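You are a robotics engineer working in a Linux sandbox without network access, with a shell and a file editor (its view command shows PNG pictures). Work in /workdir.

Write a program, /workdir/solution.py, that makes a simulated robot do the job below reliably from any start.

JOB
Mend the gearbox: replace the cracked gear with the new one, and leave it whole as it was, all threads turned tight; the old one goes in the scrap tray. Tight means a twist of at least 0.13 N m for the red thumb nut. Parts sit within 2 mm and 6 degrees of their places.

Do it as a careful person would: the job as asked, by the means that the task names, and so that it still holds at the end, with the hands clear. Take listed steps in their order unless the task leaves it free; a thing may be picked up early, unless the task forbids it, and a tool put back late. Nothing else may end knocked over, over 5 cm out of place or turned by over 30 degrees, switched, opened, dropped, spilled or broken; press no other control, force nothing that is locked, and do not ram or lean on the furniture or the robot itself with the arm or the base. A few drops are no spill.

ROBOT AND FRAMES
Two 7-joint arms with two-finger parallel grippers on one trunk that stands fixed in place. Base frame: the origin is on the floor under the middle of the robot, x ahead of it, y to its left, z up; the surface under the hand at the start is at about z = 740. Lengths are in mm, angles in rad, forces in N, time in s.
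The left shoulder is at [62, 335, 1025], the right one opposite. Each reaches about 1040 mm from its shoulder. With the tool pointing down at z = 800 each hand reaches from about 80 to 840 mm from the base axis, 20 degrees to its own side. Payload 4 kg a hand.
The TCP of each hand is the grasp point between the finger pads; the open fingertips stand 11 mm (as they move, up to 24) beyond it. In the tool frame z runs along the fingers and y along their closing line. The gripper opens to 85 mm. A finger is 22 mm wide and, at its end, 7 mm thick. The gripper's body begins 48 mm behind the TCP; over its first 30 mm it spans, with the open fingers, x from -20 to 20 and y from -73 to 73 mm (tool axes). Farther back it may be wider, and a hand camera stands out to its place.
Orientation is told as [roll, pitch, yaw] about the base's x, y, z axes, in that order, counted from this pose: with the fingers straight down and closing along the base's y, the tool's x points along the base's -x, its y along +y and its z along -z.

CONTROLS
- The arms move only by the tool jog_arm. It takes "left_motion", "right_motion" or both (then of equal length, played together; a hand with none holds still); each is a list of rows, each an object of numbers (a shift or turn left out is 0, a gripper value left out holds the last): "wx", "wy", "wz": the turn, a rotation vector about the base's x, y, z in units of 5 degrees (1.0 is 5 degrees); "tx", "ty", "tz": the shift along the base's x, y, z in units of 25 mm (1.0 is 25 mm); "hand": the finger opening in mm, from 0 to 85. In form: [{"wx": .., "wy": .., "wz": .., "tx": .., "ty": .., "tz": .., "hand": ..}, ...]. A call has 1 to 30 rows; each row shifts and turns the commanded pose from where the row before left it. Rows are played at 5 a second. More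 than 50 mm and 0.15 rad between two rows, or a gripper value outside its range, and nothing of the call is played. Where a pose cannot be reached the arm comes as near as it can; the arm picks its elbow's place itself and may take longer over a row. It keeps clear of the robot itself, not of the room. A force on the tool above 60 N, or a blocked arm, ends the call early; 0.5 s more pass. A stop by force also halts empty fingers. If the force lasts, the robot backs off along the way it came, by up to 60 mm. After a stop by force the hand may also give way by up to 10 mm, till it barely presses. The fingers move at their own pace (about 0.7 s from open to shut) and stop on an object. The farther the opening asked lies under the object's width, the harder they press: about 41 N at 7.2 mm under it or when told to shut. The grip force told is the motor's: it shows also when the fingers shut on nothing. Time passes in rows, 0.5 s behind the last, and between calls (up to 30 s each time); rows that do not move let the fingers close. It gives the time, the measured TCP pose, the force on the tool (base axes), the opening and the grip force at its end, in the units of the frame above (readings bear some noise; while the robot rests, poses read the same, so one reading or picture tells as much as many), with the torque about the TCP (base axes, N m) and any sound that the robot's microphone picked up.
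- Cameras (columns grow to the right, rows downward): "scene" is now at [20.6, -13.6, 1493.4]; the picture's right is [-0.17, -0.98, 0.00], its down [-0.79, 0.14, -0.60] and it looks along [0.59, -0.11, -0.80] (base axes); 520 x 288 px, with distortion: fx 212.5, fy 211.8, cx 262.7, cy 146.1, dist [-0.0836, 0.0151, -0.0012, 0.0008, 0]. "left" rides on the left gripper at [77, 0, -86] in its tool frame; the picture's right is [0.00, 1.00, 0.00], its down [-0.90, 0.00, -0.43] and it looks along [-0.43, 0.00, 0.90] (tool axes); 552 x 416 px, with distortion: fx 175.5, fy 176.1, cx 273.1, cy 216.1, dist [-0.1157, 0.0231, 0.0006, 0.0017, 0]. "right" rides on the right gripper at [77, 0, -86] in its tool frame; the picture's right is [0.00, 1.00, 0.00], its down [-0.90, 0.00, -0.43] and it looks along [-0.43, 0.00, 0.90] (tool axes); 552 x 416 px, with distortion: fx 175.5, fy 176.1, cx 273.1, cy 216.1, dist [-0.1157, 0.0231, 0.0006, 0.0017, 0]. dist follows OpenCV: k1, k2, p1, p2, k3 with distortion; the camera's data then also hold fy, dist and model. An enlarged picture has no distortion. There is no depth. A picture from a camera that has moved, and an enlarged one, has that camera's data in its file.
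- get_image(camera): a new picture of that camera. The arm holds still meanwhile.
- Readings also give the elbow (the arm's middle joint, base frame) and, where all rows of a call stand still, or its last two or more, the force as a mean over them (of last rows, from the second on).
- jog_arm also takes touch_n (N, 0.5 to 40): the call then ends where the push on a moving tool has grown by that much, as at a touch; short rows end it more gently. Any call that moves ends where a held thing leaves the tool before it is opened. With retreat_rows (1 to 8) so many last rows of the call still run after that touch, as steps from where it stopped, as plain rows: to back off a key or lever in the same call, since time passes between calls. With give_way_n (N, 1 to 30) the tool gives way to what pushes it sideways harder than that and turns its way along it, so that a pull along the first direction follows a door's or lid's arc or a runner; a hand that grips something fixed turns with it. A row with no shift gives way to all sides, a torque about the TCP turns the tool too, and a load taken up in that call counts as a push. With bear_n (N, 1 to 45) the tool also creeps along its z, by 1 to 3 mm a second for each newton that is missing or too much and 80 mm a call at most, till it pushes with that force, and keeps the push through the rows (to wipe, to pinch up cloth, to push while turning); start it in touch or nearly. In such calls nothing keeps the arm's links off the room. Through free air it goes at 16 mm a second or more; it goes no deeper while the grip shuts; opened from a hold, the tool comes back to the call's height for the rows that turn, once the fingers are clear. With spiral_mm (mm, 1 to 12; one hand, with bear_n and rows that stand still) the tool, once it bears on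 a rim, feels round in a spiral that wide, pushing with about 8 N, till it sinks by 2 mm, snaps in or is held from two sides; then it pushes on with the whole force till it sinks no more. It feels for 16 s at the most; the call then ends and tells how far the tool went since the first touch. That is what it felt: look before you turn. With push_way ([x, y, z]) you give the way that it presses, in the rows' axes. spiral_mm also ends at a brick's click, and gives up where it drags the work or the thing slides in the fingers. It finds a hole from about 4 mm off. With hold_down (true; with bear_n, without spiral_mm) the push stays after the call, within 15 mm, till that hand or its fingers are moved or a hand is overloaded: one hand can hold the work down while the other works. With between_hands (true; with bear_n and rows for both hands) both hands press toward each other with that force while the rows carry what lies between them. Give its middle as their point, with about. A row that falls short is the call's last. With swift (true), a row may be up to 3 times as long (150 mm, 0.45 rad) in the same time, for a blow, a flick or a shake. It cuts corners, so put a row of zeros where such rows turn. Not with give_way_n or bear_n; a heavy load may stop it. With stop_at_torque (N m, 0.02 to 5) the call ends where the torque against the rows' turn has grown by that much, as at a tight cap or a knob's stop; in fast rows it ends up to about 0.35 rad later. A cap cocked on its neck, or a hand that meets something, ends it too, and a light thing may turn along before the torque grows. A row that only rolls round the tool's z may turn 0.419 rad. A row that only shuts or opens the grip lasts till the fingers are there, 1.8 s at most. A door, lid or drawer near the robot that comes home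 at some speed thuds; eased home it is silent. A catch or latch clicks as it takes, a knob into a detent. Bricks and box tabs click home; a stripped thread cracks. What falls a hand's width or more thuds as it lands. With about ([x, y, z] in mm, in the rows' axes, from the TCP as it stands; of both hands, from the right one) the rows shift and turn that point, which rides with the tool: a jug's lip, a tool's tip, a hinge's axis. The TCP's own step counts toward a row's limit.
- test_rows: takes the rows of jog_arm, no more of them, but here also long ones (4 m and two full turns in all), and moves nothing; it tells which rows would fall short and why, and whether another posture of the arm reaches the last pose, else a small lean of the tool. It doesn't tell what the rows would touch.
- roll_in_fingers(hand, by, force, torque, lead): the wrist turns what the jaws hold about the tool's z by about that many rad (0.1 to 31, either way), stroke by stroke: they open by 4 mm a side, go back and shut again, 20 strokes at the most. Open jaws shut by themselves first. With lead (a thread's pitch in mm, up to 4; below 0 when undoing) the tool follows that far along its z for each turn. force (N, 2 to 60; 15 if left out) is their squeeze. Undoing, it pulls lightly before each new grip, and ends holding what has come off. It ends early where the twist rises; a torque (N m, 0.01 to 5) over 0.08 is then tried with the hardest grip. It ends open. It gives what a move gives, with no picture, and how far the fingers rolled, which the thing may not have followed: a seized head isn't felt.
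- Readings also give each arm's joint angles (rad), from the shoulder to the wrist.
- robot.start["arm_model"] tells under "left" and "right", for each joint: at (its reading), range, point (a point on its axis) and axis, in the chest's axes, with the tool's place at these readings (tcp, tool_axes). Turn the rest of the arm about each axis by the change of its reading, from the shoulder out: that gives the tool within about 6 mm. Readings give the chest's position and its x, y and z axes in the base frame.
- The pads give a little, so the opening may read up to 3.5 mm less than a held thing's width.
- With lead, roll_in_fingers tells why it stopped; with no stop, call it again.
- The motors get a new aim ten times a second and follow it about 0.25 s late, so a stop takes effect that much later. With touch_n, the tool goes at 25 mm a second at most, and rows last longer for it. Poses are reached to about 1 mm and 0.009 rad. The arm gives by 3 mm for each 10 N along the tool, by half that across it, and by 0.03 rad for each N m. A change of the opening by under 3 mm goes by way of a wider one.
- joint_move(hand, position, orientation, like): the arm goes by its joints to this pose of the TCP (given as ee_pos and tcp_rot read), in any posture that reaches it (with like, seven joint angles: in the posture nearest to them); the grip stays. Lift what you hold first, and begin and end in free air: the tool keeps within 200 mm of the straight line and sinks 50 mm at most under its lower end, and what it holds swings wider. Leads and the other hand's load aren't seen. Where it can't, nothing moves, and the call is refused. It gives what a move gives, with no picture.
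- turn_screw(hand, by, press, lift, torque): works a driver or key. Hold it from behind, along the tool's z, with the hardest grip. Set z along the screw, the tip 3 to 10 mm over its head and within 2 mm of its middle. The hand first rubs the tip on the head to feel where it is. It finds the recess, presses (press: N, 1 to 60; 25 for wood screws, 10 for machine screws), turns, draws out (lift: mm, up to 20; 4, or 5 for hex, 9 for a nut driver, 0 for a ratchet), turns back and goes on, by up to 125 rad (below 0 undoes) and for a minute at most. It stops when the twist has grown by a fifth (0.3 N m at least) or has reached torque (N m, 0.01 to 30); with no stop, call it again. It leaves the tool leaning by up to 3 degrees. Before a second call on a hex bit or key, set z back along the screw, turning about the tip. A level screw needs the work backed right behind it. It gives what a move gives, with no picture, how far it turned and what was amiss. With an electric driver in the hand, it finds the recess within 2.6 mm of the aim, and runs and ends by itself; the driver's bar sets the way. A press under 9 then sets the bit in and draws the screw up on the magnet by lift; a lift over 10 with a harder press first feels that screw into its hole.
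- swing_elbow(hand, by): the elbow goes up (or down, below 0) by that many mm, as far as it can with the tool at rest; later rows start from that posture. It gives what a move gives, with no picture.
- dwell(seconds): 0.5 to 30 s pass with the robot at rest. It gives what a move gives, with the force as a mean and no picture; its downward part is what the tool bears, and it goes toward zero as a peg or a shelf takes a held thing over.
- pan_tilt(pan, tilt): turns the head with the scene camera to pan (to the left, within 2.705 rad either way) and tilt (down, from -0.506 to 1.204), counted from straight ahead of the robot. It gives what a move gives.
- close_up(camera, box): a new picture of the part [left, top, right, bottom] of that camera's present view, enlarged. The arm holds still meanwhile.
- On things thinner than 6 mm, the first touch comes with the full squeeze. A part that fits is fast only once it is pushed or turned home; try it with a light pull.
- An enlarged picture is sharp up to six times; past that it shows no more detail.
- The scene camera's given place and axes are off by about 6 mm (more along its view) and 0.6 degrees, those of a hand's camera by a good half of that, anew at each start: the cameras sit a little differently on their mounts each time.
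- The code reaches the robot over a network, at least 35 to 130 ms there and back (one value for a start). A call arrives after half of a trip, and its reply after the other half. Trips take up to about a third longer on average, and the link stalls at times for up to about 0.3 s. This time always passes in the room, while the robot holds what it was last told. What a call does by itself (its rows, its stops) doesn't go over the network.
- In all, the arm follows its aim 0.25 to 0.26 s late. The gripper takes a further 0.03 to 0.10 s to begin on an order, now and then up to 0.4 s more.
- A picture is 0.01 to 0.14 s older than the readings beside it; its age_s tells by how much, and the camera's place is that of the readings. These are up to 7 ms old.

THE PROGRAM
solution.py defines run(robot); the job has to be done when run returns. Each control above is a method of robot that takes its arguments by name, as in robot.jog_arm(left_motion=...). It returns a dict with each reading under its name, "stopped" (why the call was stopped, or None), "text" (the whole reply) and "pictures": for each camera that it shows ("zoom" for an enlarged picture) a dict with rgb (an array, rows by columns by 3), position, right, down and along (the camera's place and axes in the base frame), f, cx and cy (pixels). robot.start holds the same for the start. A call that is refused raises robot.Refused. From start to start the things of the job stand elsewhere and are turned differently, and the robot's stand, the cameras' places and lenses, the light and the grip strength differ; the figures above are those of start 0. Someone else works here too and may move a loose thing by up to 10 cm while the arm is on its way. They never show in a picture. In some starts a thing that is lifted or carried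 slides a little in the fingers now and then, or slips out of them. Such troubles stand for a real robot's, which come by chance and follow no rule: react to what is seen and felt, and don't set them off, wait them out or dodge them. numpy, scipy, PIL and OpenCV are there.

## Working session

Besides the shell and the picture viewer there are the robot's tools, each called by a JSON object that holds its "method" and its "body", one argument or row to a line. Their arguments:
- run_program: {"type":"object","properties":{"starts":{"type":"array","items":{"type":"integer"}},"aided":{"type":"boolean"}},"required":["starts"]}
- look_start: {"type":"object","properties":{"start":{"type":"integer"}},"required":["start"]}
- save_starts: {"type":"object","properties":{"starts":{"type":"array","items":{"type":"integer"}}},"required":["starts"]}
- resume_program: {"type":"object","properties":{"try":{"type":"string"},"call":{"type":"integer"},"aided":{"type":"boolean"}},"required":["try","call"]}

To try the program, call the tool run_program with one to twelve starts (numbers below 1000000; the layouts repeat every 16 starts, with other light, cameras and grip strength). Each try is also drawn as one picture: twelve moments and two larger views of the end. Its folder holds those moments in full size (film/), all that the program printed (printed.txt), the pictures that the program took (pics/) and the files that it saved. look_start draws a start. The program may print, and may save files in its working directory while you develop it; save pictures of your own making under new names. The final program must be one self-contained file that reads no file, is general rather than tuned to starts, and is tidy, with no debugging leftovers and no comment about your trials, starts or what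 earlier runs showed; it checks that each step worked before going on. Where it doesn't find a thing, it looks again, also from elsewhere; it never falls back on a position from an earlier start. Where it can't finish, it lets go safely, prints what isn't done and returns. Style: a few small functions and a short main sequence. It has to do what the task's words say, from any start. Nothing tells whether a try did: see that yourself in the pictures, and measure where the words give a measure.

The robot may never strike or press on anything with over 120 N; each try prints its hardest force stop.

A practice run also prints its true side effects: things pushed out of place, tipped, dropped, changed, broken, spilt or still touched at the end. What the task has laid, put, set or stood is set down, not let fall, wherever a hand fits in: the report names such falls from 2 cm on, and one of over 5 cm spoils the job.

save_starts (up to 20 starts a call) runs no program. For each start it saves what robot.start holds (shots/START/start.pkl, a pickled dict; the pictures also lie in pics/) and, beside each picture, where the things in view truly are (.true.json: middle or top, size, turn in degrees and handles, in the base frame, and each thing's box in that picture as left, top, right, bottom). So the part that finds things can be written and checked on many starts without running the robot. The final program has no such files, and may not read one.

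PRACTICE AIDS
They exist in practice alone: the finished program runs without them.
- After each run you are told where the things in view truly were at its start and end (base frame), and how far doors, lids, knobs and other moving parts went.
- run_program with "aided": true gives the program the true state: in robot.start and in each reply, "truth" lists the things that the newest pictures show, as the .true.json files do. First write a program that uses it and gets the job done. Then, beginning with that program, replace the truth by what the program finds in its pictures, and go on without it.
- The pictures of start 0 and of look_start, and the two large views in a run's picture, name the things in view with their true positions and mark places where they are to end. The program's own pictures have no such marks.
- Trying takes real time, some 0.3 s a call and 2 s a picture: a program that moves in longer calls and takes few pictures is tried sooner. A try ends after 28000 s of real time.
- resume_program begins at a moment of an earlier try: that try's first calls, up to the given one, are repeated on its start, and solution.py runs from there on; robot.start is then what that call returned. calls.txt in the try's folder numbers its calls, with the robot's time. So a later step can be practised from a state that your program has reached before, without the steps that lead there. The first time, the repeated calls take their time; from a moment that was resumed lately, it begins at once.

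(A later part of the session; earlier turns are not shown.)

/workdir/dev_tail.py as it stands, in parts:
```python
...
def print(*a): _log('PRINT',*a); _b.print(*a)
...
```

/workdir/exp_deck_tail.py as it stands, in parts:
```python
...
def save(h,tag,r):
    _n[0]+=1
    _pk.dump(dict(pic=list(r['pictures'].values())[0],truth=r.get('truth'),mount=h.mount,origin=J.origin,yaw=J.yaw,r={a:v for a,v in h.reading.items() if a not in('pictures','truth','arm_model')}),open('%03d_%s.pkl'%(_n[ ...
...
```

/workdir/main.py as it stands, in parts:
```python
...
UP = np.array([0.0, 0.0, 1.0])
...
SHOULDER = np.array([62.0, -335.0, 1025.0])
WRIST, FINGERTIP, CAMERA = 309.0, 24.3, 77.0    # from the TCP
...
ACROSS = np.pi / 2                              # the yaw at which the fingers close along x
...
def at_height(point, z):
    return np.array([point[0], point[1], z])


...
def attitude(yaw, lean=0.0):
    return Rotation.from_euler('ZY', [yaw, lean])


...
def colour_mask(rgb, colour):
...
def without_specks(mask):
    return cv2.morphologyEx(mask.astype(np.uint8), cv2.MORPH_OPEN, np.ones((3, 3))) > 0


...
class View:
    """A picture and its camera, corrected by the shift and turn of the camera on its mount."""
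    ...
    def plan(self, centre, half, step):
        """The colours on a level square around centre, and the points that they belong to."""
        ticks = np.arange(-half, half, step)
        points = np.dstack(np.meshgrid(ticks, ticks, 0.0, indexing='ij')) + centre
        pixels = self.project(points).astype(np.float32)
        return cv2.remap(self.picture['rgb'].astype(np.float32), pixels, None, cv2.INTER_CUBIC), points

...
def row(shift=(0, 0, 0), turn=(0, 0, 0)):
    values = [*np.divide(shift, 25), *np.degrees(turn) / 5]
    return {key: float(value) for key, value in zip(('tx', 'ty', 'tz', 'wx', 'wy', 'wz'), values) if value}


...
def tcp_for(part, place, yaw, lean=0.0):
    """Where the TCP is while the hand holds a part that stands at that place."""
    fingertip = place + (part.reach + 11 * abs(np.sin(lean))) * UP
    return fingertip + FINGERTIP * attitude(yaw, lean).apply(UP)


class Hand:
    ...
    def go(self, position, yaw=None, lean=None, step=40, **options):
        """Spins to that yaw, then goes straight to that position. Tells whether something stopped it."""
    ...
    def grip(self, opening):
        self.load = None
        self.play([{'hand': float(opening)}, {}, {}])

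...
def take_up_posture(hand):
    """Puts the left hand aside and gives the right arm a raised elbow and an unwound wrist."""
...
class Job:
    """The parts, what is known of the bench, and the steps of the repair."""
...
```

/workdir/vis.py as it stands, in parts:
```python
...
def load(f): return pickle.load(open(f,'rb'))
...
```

View /workdir/m1.png

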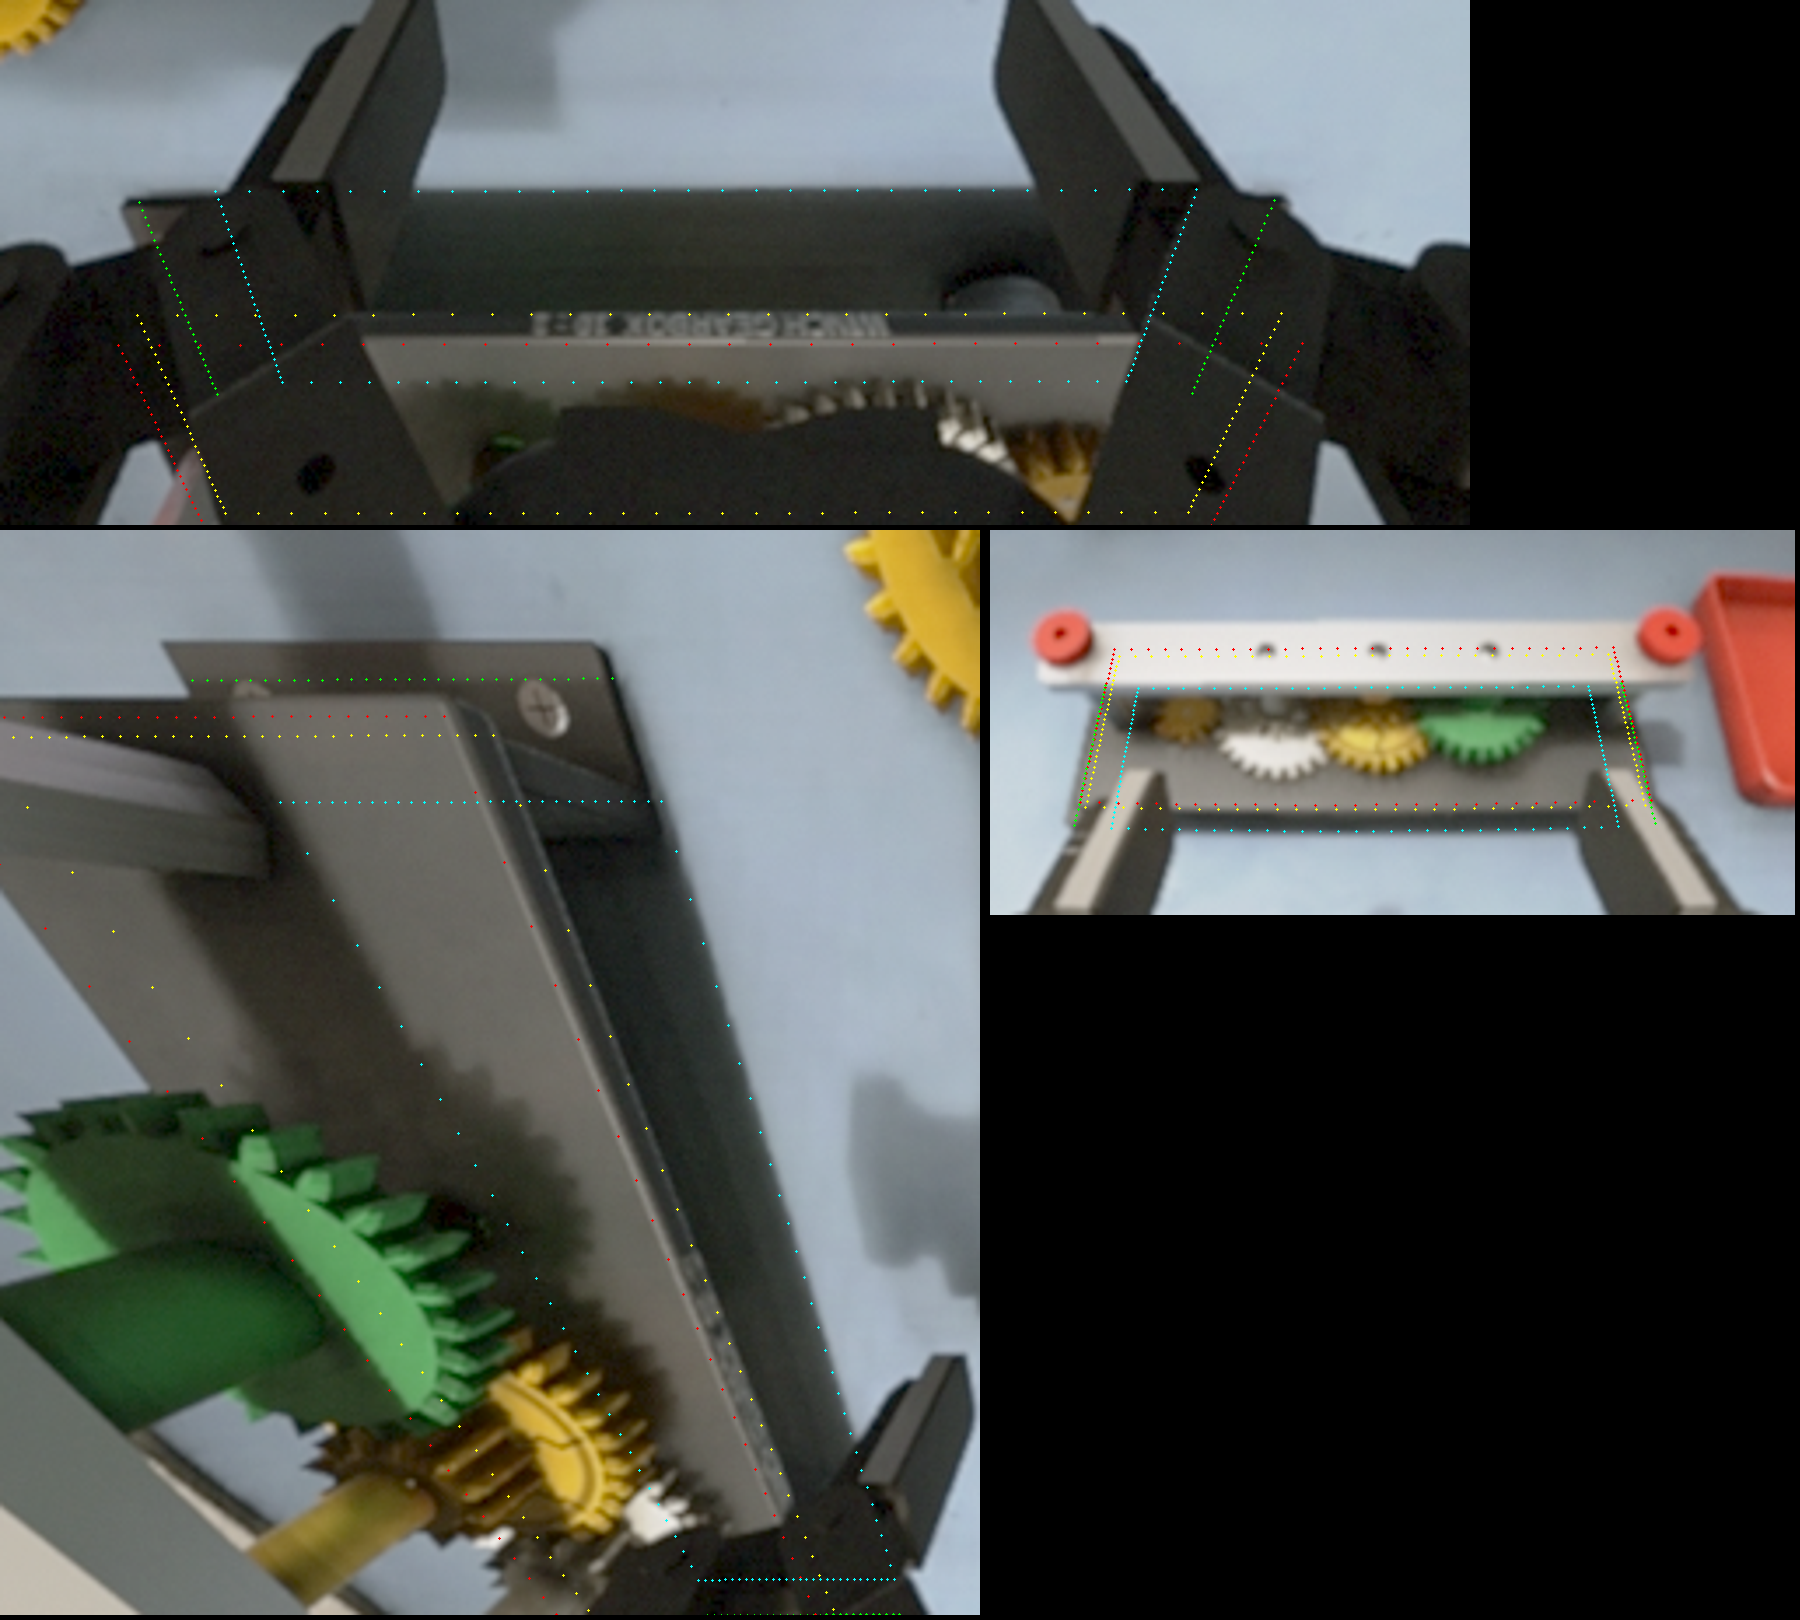

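```bash
cd /workdir; cat > exp_reach_tail.py <<'EOF'

import builtins as _b, pickle as _pk
_L=open('log.txt','w',buffering=1)
def P(*a): _b.print(*a,file=_L)
def run(robot):
    job=Job(robot); h=job.hand
    take_up_posture(h); h.grip(26); s=job.sleeve
    h.go(np.array([400,-100,890.]),ACROSS,0)
    first=True
    def test(place,yaw,lean):
        nonlocal first
        tcp=tcp_for(s,np.array([*place,740.]),yaw,lean); back=tcp+35*attitude(yaw,lean).apply(UP)
        turn=(attitude(yaw,lean)*attitude(yaw).inv()).as_rotvec()
        rows=[row(turn=(yaw-ACROSS)*UP),row(at_height(back,890)-h.position,turn),row(back-at_height(back,890)),row(tcp-back)]
        r=robot.test_rows(right_motion=rows)
        if first: P(r.keys()); first=False
        w=tcp+WRIST*attitude(yaw,lean).apply(UP)
        P(place,yaw,lean,'wrist',w.round().tolist(),round(np.linalg.norm(w-SHOULDER)),r['text'].replace('\n',' ')[:230])
    for y in (-200,-110,0):
        for yaw,lean in ((3.14,.4),(3.14,.6),(3.14,.8),(3.14,1.0),(2.7,.8),(2.7,1.0),(0,0),(0,.4),(0,-.4)):
            test((400,y),yaw,lean)
    for x,y in ((290,-110),(290,100),(440,-60),(440,160)):
        for yaw,lean in ((1.2,1.17),(1.57,1.17),(2.0,1.17),(1.57,-.4),(0,-.4),(3.14,-.4)):
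            test((x,y),yaw,lean)
EOF
cat main.py exp_reach_tail.py > solution.py
```

```text
(no output)
```

{"method": "run_program", "body": {
  "starts": [8],
  "aided": true
}}

```text
start 8: the program ran to its end; ended at 18 s after 56 calls; force stops 0; side effects: none; picture: runs/019_start8/film.png
truly, at the start (base frame, mm): white gear middle [434.0, -76.0, 799.0], turned -90.0 degrees; new gear middle [370.0, -380.0, 749.0], turned -151.0 degrees; green gear middle [434.0, -153.0, 808.0], turned -90.0 degrees; bridge bar middle [434.0, -110.0, 826.0], turned -90.0 degrees; red thumb nut middle [434.0, -8.0, 836.0], turned -90.0 degrees; red thumb nut middle [434.0, -212.0, 836.0], turned -90.0 degrees; cracked gear middle [434.0, -114.0, 794.0], turned -90.0 degrees; scrap tray top [291.0, -192.0, 744.0], turned -117.0 degrees; motor pinion middle [434.0, -38.0, 781.0], turned to 0.0 degrees (shut 0.0, open 360.0); gearbox leaflet middle [725.0, -153.0, 873.0], turned -95.0 degrees; scrap tray middle [291.0, -192.0, 754.0], turned -117.0 degrees; motor stand middle [549.0, 397.0, 806.0], turned -90.0 degrees; black plug middle [400.0, 317.0, 745.0], turned -90.0 degrees
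truly, at the end (base frame, mm): white gear middle [434.0, -76.0, 799.0], turned -90.0 degrees; new gear middle [370.0, -380.0, 749.0], turned -151.0 degrees; green gear middle [434.0, -153.0, 808.0], turned -90.0 degrees; bridge bar middle [434.0, -110.0, 826.0], turned -90.0 degrees; red thumb nut middle [434.0, -8.0, 836.0], turned -90.0 degrees; red thumb nut middle [434.0, -212.0, 836.0], turned -90.0 degrees; cracked gear middle [434.0, -114.0, 794.0], turned -90.0 degrees; scrap tray top [291.0, -192.0, 744.0], turned -117.0 degrees; motor pinion middle [434.0, -38.0, 781.0], turned to 0.0 degrees (shut 0.0, open 360.0); scrap tray middle [291.0, -192.0, 754.0], turned -117.0 degrees; gearbox leaflet middle [725.0, -153.0, 873.0], turned -95.0 degrees; black plug middle [400.0, 407.0, 745.0], turned -90.0 degrees; motor stand middle [549.0, 397.0, 806.0], turned -90.0 degrees; blue plug middle [400.0, 477.0, 745.0], turned -90.0 degrees; black plug middle [400.0, 317.0, 745.0], turned -90.0 degrees; black lead middle [292.0, 362.0, 743.0]
truly, parts that move: motor pinion turns from 0 (shut) to 360 (open) degrees: 0 at the start, 0 to 0 on the way, 0 at the end
```

```bash
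cd /workdir; cat runs/019_start8/log.txt | cut -c1-260
```

```text
dict_keys(['stopped', 'text', 'every row is in reach', 'truth', 'pictures'])
(400, -200) 3.14 0.4 wrist [270.0, -200.0, 1054.0] 250 every row is in reach
(400, -200) 3.14 0.6 wrist [212.0, -200.0, 1024.0] 202 right hand would fall short: row 2, 3, 4 (row 2: joint 4 at its end (1 is at the shoulder); short by 8.0 mm and 0.052 rad; no clear posture reaches the last pose from here; it does with the tool turned by 
(400, -200) 3.14 0.8 wrist [161.0, -200.0, 983.0] 173 right hand would fall short: row 2, 3, 4 (row 2: joint 4 at its end (1 is at the shoulder); short by 27.0 mm and 0.209 rad; no clear posture reaches the last pose from here; it does with the tool turned by 
(400, -200) 3.14 1.0 wrist [120.0, -200.0, 933.0] 174 right hand would fall short: row 2, 3, 4 (row 2: joint 4 at its end (1 is at the shoulder); short by 42.0 mm and 0.367 rad; no clear posture reaches the last pose from here; it does with the tool turned by 
(400, -200) 2.7 0.8 wrist [184.0, -98.0, 983.0] 270 right hand would fall short: row 3, 4 (row 3: the arm would meet the robot's body; short by 31.0 mm and 0.0 rad; another posture of the arm reaches the last pose)
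(400, -200) 2.7 1.0 wrist [146.0, -80.0, 933.0] 284 right hand would fall short: row 3, 4 (row 3: the arm would meet the robot's body; short by 82.0 mm and 0.0 rad; another posture of the arm reaches the last pose)
(400, -200) 0 0 wrist [400.0, -200.0, 1076.0] 368 every row is in reach
(400, -200) 0 0.4 wrist [530.0, -200.0, 1054.0] 488 every row is in reach
(400, -200) 0 -0.4 wrist [270.0, -200.0, 1054.0] 250 every row is in reach
(400, -110) 3.14 0.4 wrist [270.0, -110.0, 1054.0] 308 every row is in reach
(400, -110) 3.14 0.6 wrist [212.0, -110.0, 1024.0] 271 every row is in reach
(400, -110) 3.14 0.8 wrist [161.0, -110.0, 983.0] 250 every row is in reach
(400, -110) 3.14 1.0 wrist [120.0, -110.0, 933.0] 250 right hand would fall short: row 2, 3, 4 (row 2: joint 4 at its end (1 is at the shoulder); short by 6.0 mm and 0.122 rad; another posture of the arm reaches the last pose)
(400, -110) 2.7 0.8 wrist [184.0, -8.0, 983.0] 352 every row is in reach
(400, -110) 2.7 1.0 wrist [146.0, 10.0, 933.0] 367 every row is in reach
(400, -110) 0 0 wrist [400.0, -110.0, 1076.0] 409 every row is in reach
(400, -110) 0 0.4 wrist [530.0, -110.0, 1054.0] 520 every row is in reach
(400, -110) 0 -0.4 wrist [270.0, -110.0, 1054.0] 308 every row is in reach
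(400, 0) 3.14 0.4 wrist [270.0, 0.0, 1054.0] 396 every row is in reach
(400, 0) 3.14 0.6 wrist [212.0, 0.0, 1024.0] 367 every row is in reach
(400, 0) 3.14 0.8 wrist [161.0, 0.0, 983.0] 352 every row is in reach
(400, 0) 3.14 1.0 wrist [120.0, 0.0, 933.0] 353 every row is in reach
(400, 0) 2.7 0.8 wrist [184.0, 102.0, 983.0] 456 every row is in reach
(400, 0) 2.7 1.0 wrist [146.0, 120.0, 933.0] 472 every row is in reach
(400, 0) 0 0 wrist [400.0, 0.0, 1076.0] 479 every row is in reach
(400, 0) 0 0.4 wrist [530.0, 0.0, 1054.0] 576 every row is in reach
(400, 0) 0 -0.4 wrist [270.0, 0.0, 1054.0] 396 every row is in reach
(290, -110) 1.2 1.17 wrist [401.0, 176.0, 883.0] 629 every row is in reach
(290, -110) 1.57 1.17 wrist [290.0, 197.0, 883.0] 596 every row is in reach
(290, -110) 2.0 1.17 wrist [162.0, 169.0, 883.0] 533 every row is in reach
(290, -110) 1.57 -0.4 wrist [290.0, -240.0, 1054.0] 249 every row is in reach
(290, -110) 0 -0.4 wrist [160.0, -110.0, 1054.0] 247 right hand would fall short: row 2, 3, 4 (row 2: the arm would meet the robot's body; short by 10.0 mm and 0.035 rad; another posture of the arm reaches the last pose)
(290, -110) 3.14 -0.4 wrist [420.0, -110.0, 1054.0] 424 every row is in reach
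(290, 100) 1.2 1.17 wrist [401.0, 386.0, 883.0] 809 right hand would fall short: row 2, 3, 4 (row 2: joint 6 at its end (1 is at the shoulder); short by 96.0 mm and 0.419 rad; no clear posture reaches the last pose from here)
(290, 100) 1.57 1.17 wrist [290.0, 407.0, 883.0] 789 right hand would fall short: row 2, 3, 4 (row 2: joint 6 at its end (1 is at the shoulder); short by 79.0 mm and 0.332 rad; no clear posture reaches the last pose from here; it does with the tool turned by [
(290, 100) 2.0 1.17 wrist [162.0, 379.0, 883.0] 735 right hand would fall short: row 2, 3, 4 (row 2: the arm would meet the other arm; short by 40.0 mm and 0.157 rad; no clear posture reaches the last pose from here; it does with the tool turned by [0.471, 0.2
(290, 100) 1.57 -0.4 wrist [290.0, -30.0, 1054.0] 382 every row is in reach
(290, 100) 0 -0.4 wrist [160.0, 100.0, 1054.0] 447 right hand would fall short: row 2, 3, 4 (row 2: joint 6, 7 at its end (1 is at the shoulder); short by 54.0 mm and 0.105 rad; another posture of the arm reaches the last pose)
(290, 100) 3.14 -0.4 wrist [420.0, 100.0, 1054.0] 564 every row is in reach
(440, -60) 1.2 1.17 wrist [551.0, 226.0, 883.0] 758 right hand would fall short: row 2, 3, 4 (row 2: joint 6 at its end (1 is at the shoulder); short by 31.0 mm and 0.332 rad; no clear posture reaches the last pose from here; it does with the tool turned by [-
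(440, -60) 1.57 1.17 wrist [440.0, 247.0, 883.0] 708 right hand would fall short: row 2, 3 (row 2: joint 6 at its end (1 is at the shoulder); short by 8.0 mm and 0.087 rad; another posture of the arm reaches the last pose)
(440, -60) 2.0 1.17 wrist [312.0, 219.0, 883.0] 624 every row is in reach
(440, -60) 1.57 -0.4 wrist [440.0, -190.0, 1054.0] 406 every row is in reach
(440, -60) 0 -0.4 wrist [310.0, -60.0, 1054.0] 372 every row is in reach
(440, -60) 3.14 -0.4 wrist [570.0, -60.0, 1054.0] 578 every row is in reach
(440, 160) 1.2 1.17 wrist [551.0, 446.0, 883.0] 932 right hand would fall short: row 2, 3, 4 (row 2: joint 6 at its end (1 is at the shoulder); short by 153.0 mm and 0.559 rad; no clear posture reaches the last pose from here)
(440, 160) 1.57 1.17 wrist [440.0, 467.0, 883.0] 898 right hand would fall short: row 2, 3, 4 (row 2: joint 6 at its end (1 is at the shoulder); short by 127.0 mm and 0.471 rad; no clear posture reaches the last pose from here)
(440, 160) 2.0 1.17 wrist [312.0, 439.0, 883.0] 826 right hand would fall short: row 2, 3, 4 (row 2: joint 6 at its end (1 is at the shoulder); short by 76.0 mm and 0.279 rad; no clear posture reaches the last pose from here; it does with the tool turned by [0
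(440, 160) 1.57 -0.4 wrist [440.0, 30.0, 1054.0] 526 every row is in reach
(440, 160) 0 -0.4 wrist [310.0, 160.0, 1054.0] 555 right hand would fall short: row 2, 3, 4 (row 2: joint 7 at its end (1 is at the shoulder); short by 94.0 mm and 0.157 rad; another posture of the arm reaches the last pose)
(440, 160) 3.14 -0.4 wrist [570.0, 160.0, 1054.0] 710 every row is in reach
```

```bash
cd /workdir; grep -h "screw_on " runs/016_start3[2-5]/log.txt | grep -i "roll" | sed -e 's/.*el \[[^]]*\]//' | head -12; grep -h "roll" runs/016_start32/calls.txt | head -3; cat > t11.py <<'EOF'
import glob,sys
from main import *
from vis import load
from PIL import Image
ims=[]
for r in sys.argv[1:]:
    fs=sorted(glob.glob(r+'/*find_gearbox-survey*'))[:3]; last=load(sorted(glob.glob(r+'/*.pkl'))[-1])
    views=[View(load(f)['pic'],last['mount']) for f in fs]
    plans=[v.plan(last['origin'],520,4) for v in views]
    taken=without_specks(~np.any([colour_mask(rgb,'mat') for rgb,_ in plans],0))
    tall=without_specks(np.all([colour_mask(rgb,'grey') for rgb,_ in plans],0))
    a=np.clip(plans[0][0],0,255).astype(np.uint8); b=np.dstack([tall*255,taken*150,~taken*200]).astype(np.uint8)
    ims.append(np.vstack([a[::-1,::-1],b[::-1,::-1]]))
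Image.fromarray(np.vstack([np.hstack(ims[:6]),np.hstack(ims[6:])])).save('m1.png')
EOF
python3 t11.py runs/016*
```

```text
 ['fingers rolled: 2.007', 'strokes: 3']
 ['fingers rolled: 1.257', 'strokes: 3', 'stopped: the twist at the wrist rose to the torque asked for']
 ['fingers rolled: 0.0', 'strokes: 2', 'stopped: the twist at the wrist rose to the torque asked for']
 ['fingers rolled: 2.007', 'strokes: 2']
 ['fingers rolled: 1.815', 'strokes: 3', 'stopped: the twist at the wrist rose to the torque asked for']
 ['fingers rolled: 0.017', 'strokes: 2', 'stopped: the twist at the wrist rose to the torque asked for']
 ['hardest press of base, trunk or arm so far: 31 N', 'fingers rolled: 2.007', 'strokes: 2']
 ['hardest press of base, trunk or arm so far: 31 N', 'fingers rolled: 1.204', 'strokes: 2', 'stopped: the twist at the wrist rose to the torque asked for']
 ['hardest press of base, trunk or arm so far: 31 N', 'fingers rolled: 0.017', 'strokes: 2', 'stopped: the twist at the wrist rose to the torque asked for']
 ['hardest press of base, trunk or arm so far: 31 N', 'fingers rolled: 2.007', 'strokes: 3']
 ['hardest press of base, trunk or arm so far: 31 N', 'fingers rolled: 1.082', 'strokes: 3', 'stopped: the twist at the wrist rose to the torque asked for']
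 ['hardest press of base, trunk or arm so far: 31 N', 'fingers rolled: 0.663', 'strokes: 2', 'stopped: the twist at the wrist rose to the torque asked for']
347 749.6 s roll_in_fingers
350 767.7 s roll_in_fingers
353 782.2 s roll_in_fingers
```

View /workdir/m1.png

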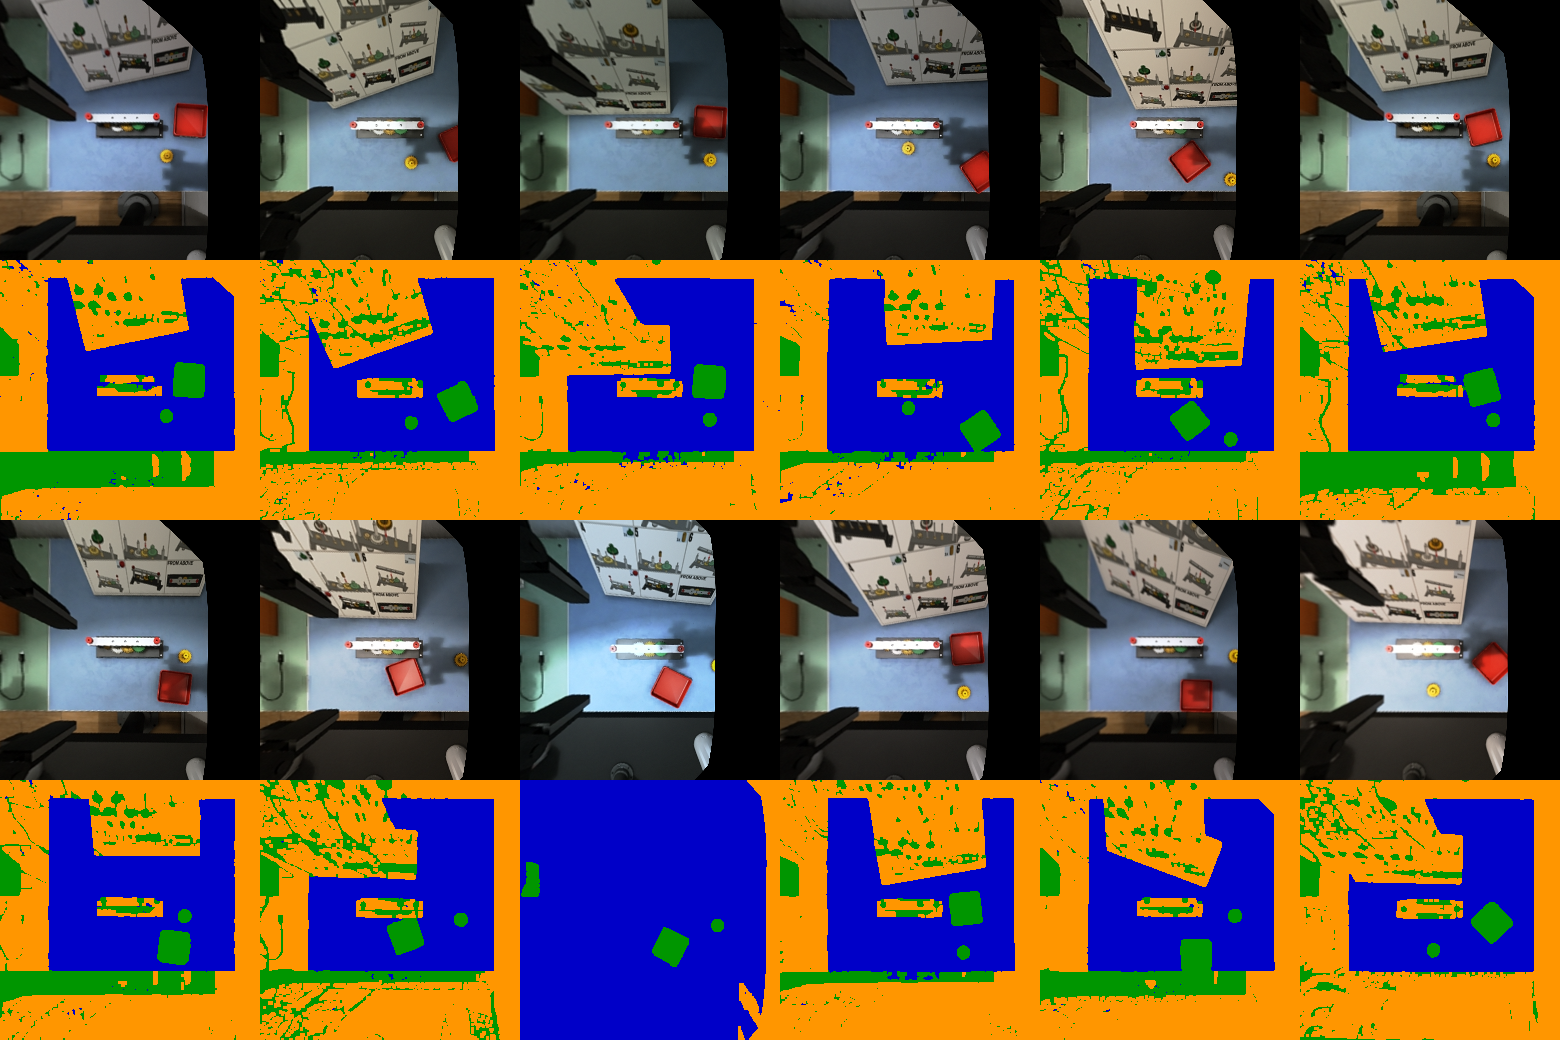

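```bash
cd /workdir; for r in runs/012* runs/016*; do echo "$r $(grep -o 'hardest press[^N]*N' $r/log.txt | uniq -c | tr '\n' ' ')"; done; for r in runs/012* runs/016*; do grep -m1 -B2 -H 'hardest press' $r/log.txt | cut -c1-260; done
```

```text
runs/012_start16 
runs/012_start20 
runs/012_start22 
runs/012_start27 
runs/016_start32 
runs/016_start33      75 hardest press of base, trunk or arm so far: 31 N 
runs/016_start34 
runs/016_start35 
runs/016_start36 
runs/016_start37 
runs/016_start38 
runs/016_start39       1 hardest press of base, trunk or arm so far: 42 N      99 hardest press of base, trunk or arm so far: 65 N 
runs/016_start40 
runs/016_start41       2 hardest press of base, trunk or arm so far: 38 N       2 hardest press of base, trunk or arm so far: 42 N      97 hardest press of base, trunk or arm so far: 48 N 
runs/016_start42 
runs/016_start43 
runs/016_start33/log.txt-325 put_on:thumb>screw_on 689.8 [484.8, -211.5, 858.5] [0.004, -0.017, 0.552] F [1.9, 1.5, 1.9] Mz 0.04 w 18.4 40.9 j7 -2.604 el [251, -226, 1382] ['the right upper arm leant on something, up to 24 N']
runs/016_start33/log.txt-326 put_on:thumb>screw_on>regrip 693.5 [483.8, -210.8, 858.7] [0.0, 0.0, 2.958] F [-0.2, -0.4, -0.4] Mz -0.02 w 29.2 0.1 j7 -1.367 el [372, -492, 1252] ['the right upper arm leant on something, up to 18 N']
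runs/016_start33/log.txt:327 put_on:thumb>screw_on 696.7 [484.4, -211.7, 858.8] [0.0, -0.012, 0.557] F [-0.8, 1.4, 5.7] Mz -0.04 w 18.4 40.4 j7 -2.608 el [252, -227, 1383] ['the right upper arm leant on something, up to 34 N', 'hardest press of base, trunk or 
runs/016_start39/log.txt-401 put_on:thumb>screw_on>start_thread>tug 744.1 [484.4, -161.7, 860.7] [0.002, -0.009, 0.55] F [1.05, 0.8, -4.44] Mz 0.02 w 17.9 44.9 j7 -2.693 el [245, -194, 1377] 
runs/016_start39/log.txt-402 put_on:thumb>screw_on>start_thread>tug 744.9 [484.4, -161.7, 860.7] [0.002, -0.009, 0.55] F [0.8, -1.2, 2.8] Mz -0.01 w 17.9 44.8 j7 -2.693 el [245, -194, 1377] 
runs/016_start39/log.txt:403 put_on:thumb>screw_on>regrip 747.5 [484.4, -156.6, 864.7] [0.002, 0.007, 2.964] F [-0.7, 1.1, 0.2] Mz 0.01 w 29.2 0.0 j7 -1.424 el [390, -445, 1259] ['the right upper arm leant on something, up to 48 N', 'hardest press of base, tru
runs/016_start41/log.txt-312 put_on:thumb>screw_on>start_thread>tug 630.9 [484.2, -161.8, 861.6] [0.005, -0.002, 0.548] F [-5.5, -1.7, 4.5] Mz -0.02 w 17.9 36.9 j7 -2.679 el [247, -191, 1376] 
runs/016_start41/log.txt-313 put_on:thumb>screw_on>regrip 634.4 [484.4, -158.3, 861.6] [-0.002, 0.007, 2.962] F [-0.2, 0.8, -0.1] Mz 0.01 w 29.3 0.2 j7 -1.421 el [387, -443, 1264] ['the right upper arm leant on something, up to 24 N']
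runs/016_start41/log.txt:314 put_on:thumb>screw_on 637.4 [484.9, -161.5, 860.5] [0.007, -0.011, 0.548] F [-2.9, 2.3, 1.9] Mz 0.05 w 18.0 36.9 j7 -2.67 el [246, -191, 1379] ['the right upper arm leant on something, up to 41 N', 'hardest press of base, trunk or 
```

```bash
cd /workdir; for r in runs/012* runs/016* runs/015*; do echo "$r leant: $(grep -c 'leant on' $r/log.txt) min elbow y: $(grep -o ' el \[[^]]*\]' $r/log.txt | sed 's/.*\[//;s/\]//' | sort -t, -k2 -n | head -1)  $(grep -m1 -o '# find_gearbox (\[[^]]*\]' $r/log.txt)"; done; grep -h 'leant on' runs/016*/log.txt | sed -e 's/F \[.*j7/j7/' -e "s/'hardest.*//" | cut -c1-200 | awk 'NR%6==1' | head -24; grep -m8 'thumb>grasp>unscrew' runs/016_start39/log.txt | cut -c1-200
```

```text
runs/012_start16 leant: 0 min elbow y: 403, -405, 1255  # find_gearbox ([584.32, -59.96, 740.06]
runs/012_start20 leant: 0 min elbow y: 334, -438, 1324  # find_gearbox ([484.38, -110.19, 739.98]
runs/012_start22 leant: 0 min elbow y: 178, -420, 1418  # find_gearbox ([533.7, -59.3, 740.1]
runs/012_start27 leant: 0 min elbow y: 313, -381, 1356  # find_gearbox ([434.0, -60.03, 739.97]
runs/016_start32 leant: 0 min elbow y: 194, -435, 1411  # find_gearbox ([583.71, -59.98, 740.17]
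runs/016_start33 leant: 27 min elbow y: 371, -494, 1255  # find_gearbox ([484.01, -109.47, 740.19]
runs/016_start34 leant: 2 min elbow y: 386, -446, 1271  # find_gearbox ([484.21, -59.35, 740.38]
runs/016_start35 leant: 2 min elbow y: 385, -443, 1269  # find_gearbox ([484.21, -59.96, 740.4]
runs/016_start36 leant: 0 min elbow y: 355, -474, 1292  # find_gearbox ([483.82, -110.3, 740.1]
runs/016_start37 leant: 0 min elbow y: 427, -437, 1207  # find_gearbox ([583.68, -59.24, 739.8]
runs/016_start38 leant: 2 min elbow y: 408, -445, 1234  # find_gearbox ([533.98, -59.32, 740.11]
runs/016_start39 leant: 21 min elbow y: 386, -447, 1264  # find_gearbox ([483.79, -60.11, 740.53]
runs/016_start40 leant: 0 min elbow y: 278, -380, 1382  # find_gearbox ([434.18, -109.47, 740.36]
runs/016_start41 leant: 20 min elbow y: 387, -447, 1265  # find_gearbox ([484.43, -59.92, 739.57]
runs/016_start42 leant: 0 min elbow y: 384, -480, 1247  # find_gearbox ([533.48, -109.41, 740.36]
runs/016_start43 leant: 0 min elbow y: 309, -379, 1359  # find_gearbox ([433.85, -59.5, 740.14]
runs/015_start0 leant:  min elbow y:   
302 put_on:thumb>screw_on>regrip 617.1 [485.4, -211.3, 859.3] [0.0, 0.005, 2.953] j7 -1.37 el [372, -491, 1258] ['the right upper arm leant on something, up to 13 N']
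308 put_on:thumb>screw_on>regrip 635.4 [484.9, -211.4, 862.4] [-0.002, 0.0, 2.958] j7 -1.354 el [372, -493, 1256] ['the right upper arm leant on something, up to 17 N']
314 put_on:thumb>screw_on>regrip 654.1 [483.6, -211.0, 862.0] [-0.002, 0.003, 2.95] j7 -1.368 el [368, -491, 1260] ['the right upper arm leant on something, up to 16 N']
321 put_on:thumb>screw_on 677.4 [484.0, -211.8, 859.3] [0.0, -0.007, 0.552] j7 -2.615 el [252, -225, 1387] ['the right upper arm leant on something, up to 19 N']
327 put_on:thumb>screw_on 696.7 [484.4, -211.7, 858.8] [0.0, -0.012, 0.557] j7 -2.608 el [252, -227, 1383] ['the right upper arm leant on something, up to 34 N', 
344 put_on:thumb>screw_on 688.0 [482.8, -162.5, 861.5] [0.007, 0.007, 0.339] j7 -2.878 el [246, -190, 1370] ['the right upper arm leant on something, up to 5 N', 'stops so far: 1']
406 put_on:thumb>screw_on 753.1 [485.5, -161.3, 862.8] [0.01, -0.005, 0.548] j7 -2.684 el [246, -194, 1377] ['the right upper arm leant on something, up to 16 N', 
412 put_on:thumb>screw_on 772.0 [485.0, -161.4, 862.6] [0.005, -0.011, 0.55] j7 -2.674 el [246, -194, 1377] ['the right upper arm leant on something, up to 27 N', 
418 put_on:thumb>screw_on 787.7 [484.5, -161.6, 860.6] [0.002, -0.009, 0.538] j7 -2.674 el [245, -187, 1376] ['the right upper arm leant on something, up to 8 N', 
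313 put_on:thumb>screw_on>regrip 634.4 [484.4, -158.3, 861.6] [-0.002, 0.007, 2.962] j7 -1.421 el [387, -443, 1264] ['the right upper arm leant on something, up to 24 N']
319 put_on:thumb>screw_on>regrip 649.4 [483.4, -161.8, 860.4] [0.007, -0.007, 2.95] j7 -1.412 el [387, -447, 1265] ['the right upper arm leant on something, up to 9 N', 
325 put_on:thumb>screw_on>regrip 668.0 [485.9, -164.8, 860.0] [0.0, -0.002, 2.913] j7 -1.422 el [381, -441, 1275] ['the right upper arm leant on something, up to 16 N', 
332 put_on:thumb>screw_on 689.4 [483.9, -162.1, 858.5] [-0.002, -0.007, 0.546] j7 -2.653 el [244, -184, 1372] ['the right upper arm leant on something, up to 7 N', 
37 take_off:thumb>grasp>unscrew>regrip 53.4 [484.3, -161.8, 858.1] [0.007, -0.003, 0.545] F [0.2, 0.5, 0.2] Mz 0.01 w 29.1 0.0 j7 -2.48 el [236, -142, 1358] 
38 take_off:thumb>grasp>unscrew>tug 57.0 [484.0, -161.7, 857.6] [0.003, 0.0, 2.955] F [-0.71, 3.42, -9.16] Mz 0.02 w 18.7 45.4 j7 -1.253 el [356, -406, 1312] 
39 take_off:thumb>grasp>unscrew>tug 57.8 [484.1, -161.8, 857.6] [0.002, 0.002, 2.95] F [-1.9, 0.8, 0.7] Mz 0.0 w 18.7 44.3 j7 -1.257 el [354, -404, 1315] 
40 take_off:thumb>grasp>unscrew>regrip 60.3 [484.6, -161.5, 857.1] [0.005, -0.002, 0.546] F [0.1, 0.7, 0.5] Mz -0.03 w 28.5 0.0 j7 -2.457 el [234, -134, 1353] 
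41 take_off:thumb>grasp>unscrew>tug 63.9 [484.3, -161.8, 858.8] [-0.002, 0.002, 2.957] F [1.3, 3.33, -7.67] Mz -0.01 w 18.1 44.7 j7 -1.227 el [350, -398, 1322] 
42 take_off:thumb>grasp>unscrew>tug 64.7 [484.3, -161.9, 858.8] [-0.004, 0.002, 2.951] F [0.8, 2.3, 1.6] Mz 0.03 w 18.1 45.0 j7 -1.227 el [345, -400, 1326] 
43 take_off:thumb>grasp>unscrew>regrip 67.3 [484.0, -161.2, 858.0] [0.003, -0.002, 0.545] F [-0.5, 0.1, 0.3] Mz -0.03 w 29.3 0.1 j7 -2.443 el [233, -129, 1353] 
44 take_off:thumb>grasp>unscrew>tug 70.7 [485.3, -162.1, 857.7] [-0.005, 0.003, 2.955] F [1.42, 4.05, -10.26] Mz 0.01 w 17.9 44.6 j7 -1.208 el [347, -399, 1325] grep: runs/015_start0/log.txt: No such file or directory
grep: runs/015_start0/log.txt: No such file or directory
grep: runs/015_start0/log.txt: No such file or directory
```

```bash
cd /workdir; cat > el.py <<'EOF'
import re,sys,glob,numpy as np
from scipy.spatial.transform import Rotation as R
S=np.array([62,-335,1025.])
def rows(r):
    for l in open(r+'/log.txt'):
        m=re.match(r'(\d+) (\S*) ([\d.]+) (\[.*?\]) (\[.*?\]) F .* j7 (\S+) el (\[.*?\])',l)
        if m:
            p=np.array(eval(m[4])); rot=R.from_euler('xyz',eval(m[5])); e=np.array(eval(m[7])); w=p+309*rot.apply([0,0,1])
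            a=(w-S)/np.linalg.norm(w-S); up=np.array([0,0,1])-a[2]*a; up/=np.linalg.norm(up); side=np.cross(a,up)
            yield int(m[1]),m[2],p,rot.as_euler('ZYX')[0]%(2*np.pi),e,np.arctan2((e-S)@side,(e-S)@up),'leant' in l
if __name__=='__main__':
  for r in sys.argv[1:]:
    y0=float(re.search(r'# find_gearbox \(\[[^,]*, ([^,]*)',open(r+'/log.txt').read())[1])
    ph=[];last=None
    for n,st,p,yaw,e,sw,le in rows(r):
        k=st.split('>')[0]
        if k!=last: ph.append([k,[],[]]); last=k
        ph[-1][1].append((e[1]-y0,e[0]))
        if abs(yaw-1.57)<.05: ph[-1][2].append(sw)
    print(r[5:],' '.join('%s %d/%s'%(k.split(':')[-1][:3],min(a)[0],'%.2f'%b[-1] if b else '') for k,a,b in ph))
EOF
python3 el.py runs/016*
```

```text
016_start32 tak -375/0.01 g -263/0.01 thu -334/-0.49 bar -65/-0.40 sle -53/-0.43 gre -164/-0.37 cra -157/-0.48 new -120/-0.48 gre -165/-0.46 sle -61/-0.43 bar -79/-0.44 thu -329/0.16 go -206/0.07
016_start33 tak -206/-0.02 g -258/0.03 thu -325/-0.39 bar -31/-0.34 sle -53/-0.32 gre -51/-0.43 cra -164/-0.29 new -115/-0.37 gre -54/-0.35 sle -37/-0.37 bar -40/-0.35 thu -384/-0.04 go -147/0.03
016_start34 tak -329/0.01 g -269/0.01 thu -346/-0.44 bar -89/-0.35 sle -74/-0.38 fre -70/-0.38 sle -74/-0.36 gre -74/-0.47 cra -156/-0.40 new -192/-0.42 gre -76/-0.40 sle -81/-0.43 bar -95/-0.41 thu -386/0.01 go -223/0.16
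016_start35 tak -331/0.03 g -269/0.10 thu -359/-0.44 fre -21/-0.44 thu 17/-0.48 fre 65/ thu -21/-0.44 bar -90/-0.35 sle -147/-0.31 gre -69/-0.48 cra -220/-0.18 new -63/-0.44 gre -63/-0.43 sle -178/-0.24 bar -124/-0.25 thu -383/-0.02 go -208/0.09
016_start36 tak -316/0.02 g -257/0.07 thu -335/-0.41 bar -25/-0.37 sle -31/-0.35 gre -180/-0.25 cra -104/-0.29 new -186/-0.10 fre 129/ new 4/-0.55 gre -144/-0.54 sle -10/-0.54 bar 4/-0.54 thu -363/0.03 go -164/0.12
016_start37 tak -362/0.03 g -262/-0.04 thu -337/-0.50 bar -58/-0.41 sle -52/-0.44 gre -147/-0.32 cra -140/-0.46 new -173/-0.47 gre -148/-0.46 sle -37/-0.57 bar -47/-0.56 thu -377/0.17 go -253/0.37
016_start38 tak -372/0.03 g -267/-0.01 thu -343/-0.46 bar -61/-0.38 sle -65/-0.43 gre -66/-0.48 cra -161/-0.31 new -148/-0.45 fre -49/-0.47 new -56/-0.43 gre -82/-0.43 sle -37/-0.52 bar -51/-0.52 thu -385/0.37 go -230/0.23
016_start39 tak -255/-0.00 g -268/0.03 thu -345/-0.45 bar -49/-0.43 sle -51/-0.45 fre -49/-0.45 sle -49/-0.41 gre -196/-0.23 cra -201/-0.43 fre 57/-0.57 cra -202/-0.43 fre -52/-0.43 cra -199/-0.40 new -180/-0.45 gre -191/-0.45 sle -54/-0.44 bar -51/-0.44 thu -386/-0.08 go -243/0.31
016_start40 tak -205/-0.00 g -223/-0.17 thu -270/-0.36 bar -35/-0.35 sle -40/-0.37 gre -122/-0.19 cra -144/-0.24 new -180/-0.38 gre -112/-0.41 sle -177/-0.55 fre -106/-0.56 sle -161/-0.82 fre -89/-0.83 sle -154/-0.04 fre -86/-0.90 sle -144/0.09 fre -90/-1.11 sle -128/-0.01 fre -109/-0.54 sle 69/-0.84 bar 10/-0.57 thu -20/-0.48 fre -17/-0.49 thu -116/-0.61 fre -26/-1.80 thu -27/-0.44 fre -24/-1.02 thu -29/-1.20 fre -29/-1.17 thu -30/-2.33 fre -28/-0.23 thu -31/-1.03 fre -30/-1.52 go 75/-1.14
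016_start41 tak -346/0.03 g -274/0.04 thu -347/-0.43 bar -90/-0.33 sle -76/-0.36 gre -78/-0.44 cra -160/-0.36 new -237/-0.39 gre -92/-0.37 sle -63/-0.50 bar -78/-0.49 thu -387/-0.01 go -225/0.19
016_start42 tak -207/0.00 g -253/0.02 thu -326/-0.44 bar -18/-0.41 sle -22/-0.42 gre -136/-0.31 cra -111/-0.30 new -144/-0.46 gre -136/-0.45 sle -67/-0.24 bar -63/-0.25 thu -363/-0.21 fre -199/0.27 thu -370/0.11 go -166/0.12
016_start43 tak -254/-0.01 g -264/-0.10 thu -319/-0.41 bar -66/-0.42 sle -87/-0.32 gre -88/-0.47 cra -189/-0.25 new -135/-0.36 gre -65/-0.44 sle -71/-0.46 fre -48/-0.47 sle -208/-0.50 fre 41/-0.50 sle -203/-0.68 fre 61/-0.69 sle -214/-0.47 fre 19/-0.47 sle -214/-0.61 fre 53/-0.61 sle -208/-0.39 fre -131/-0.31 go -121/-0.35
```

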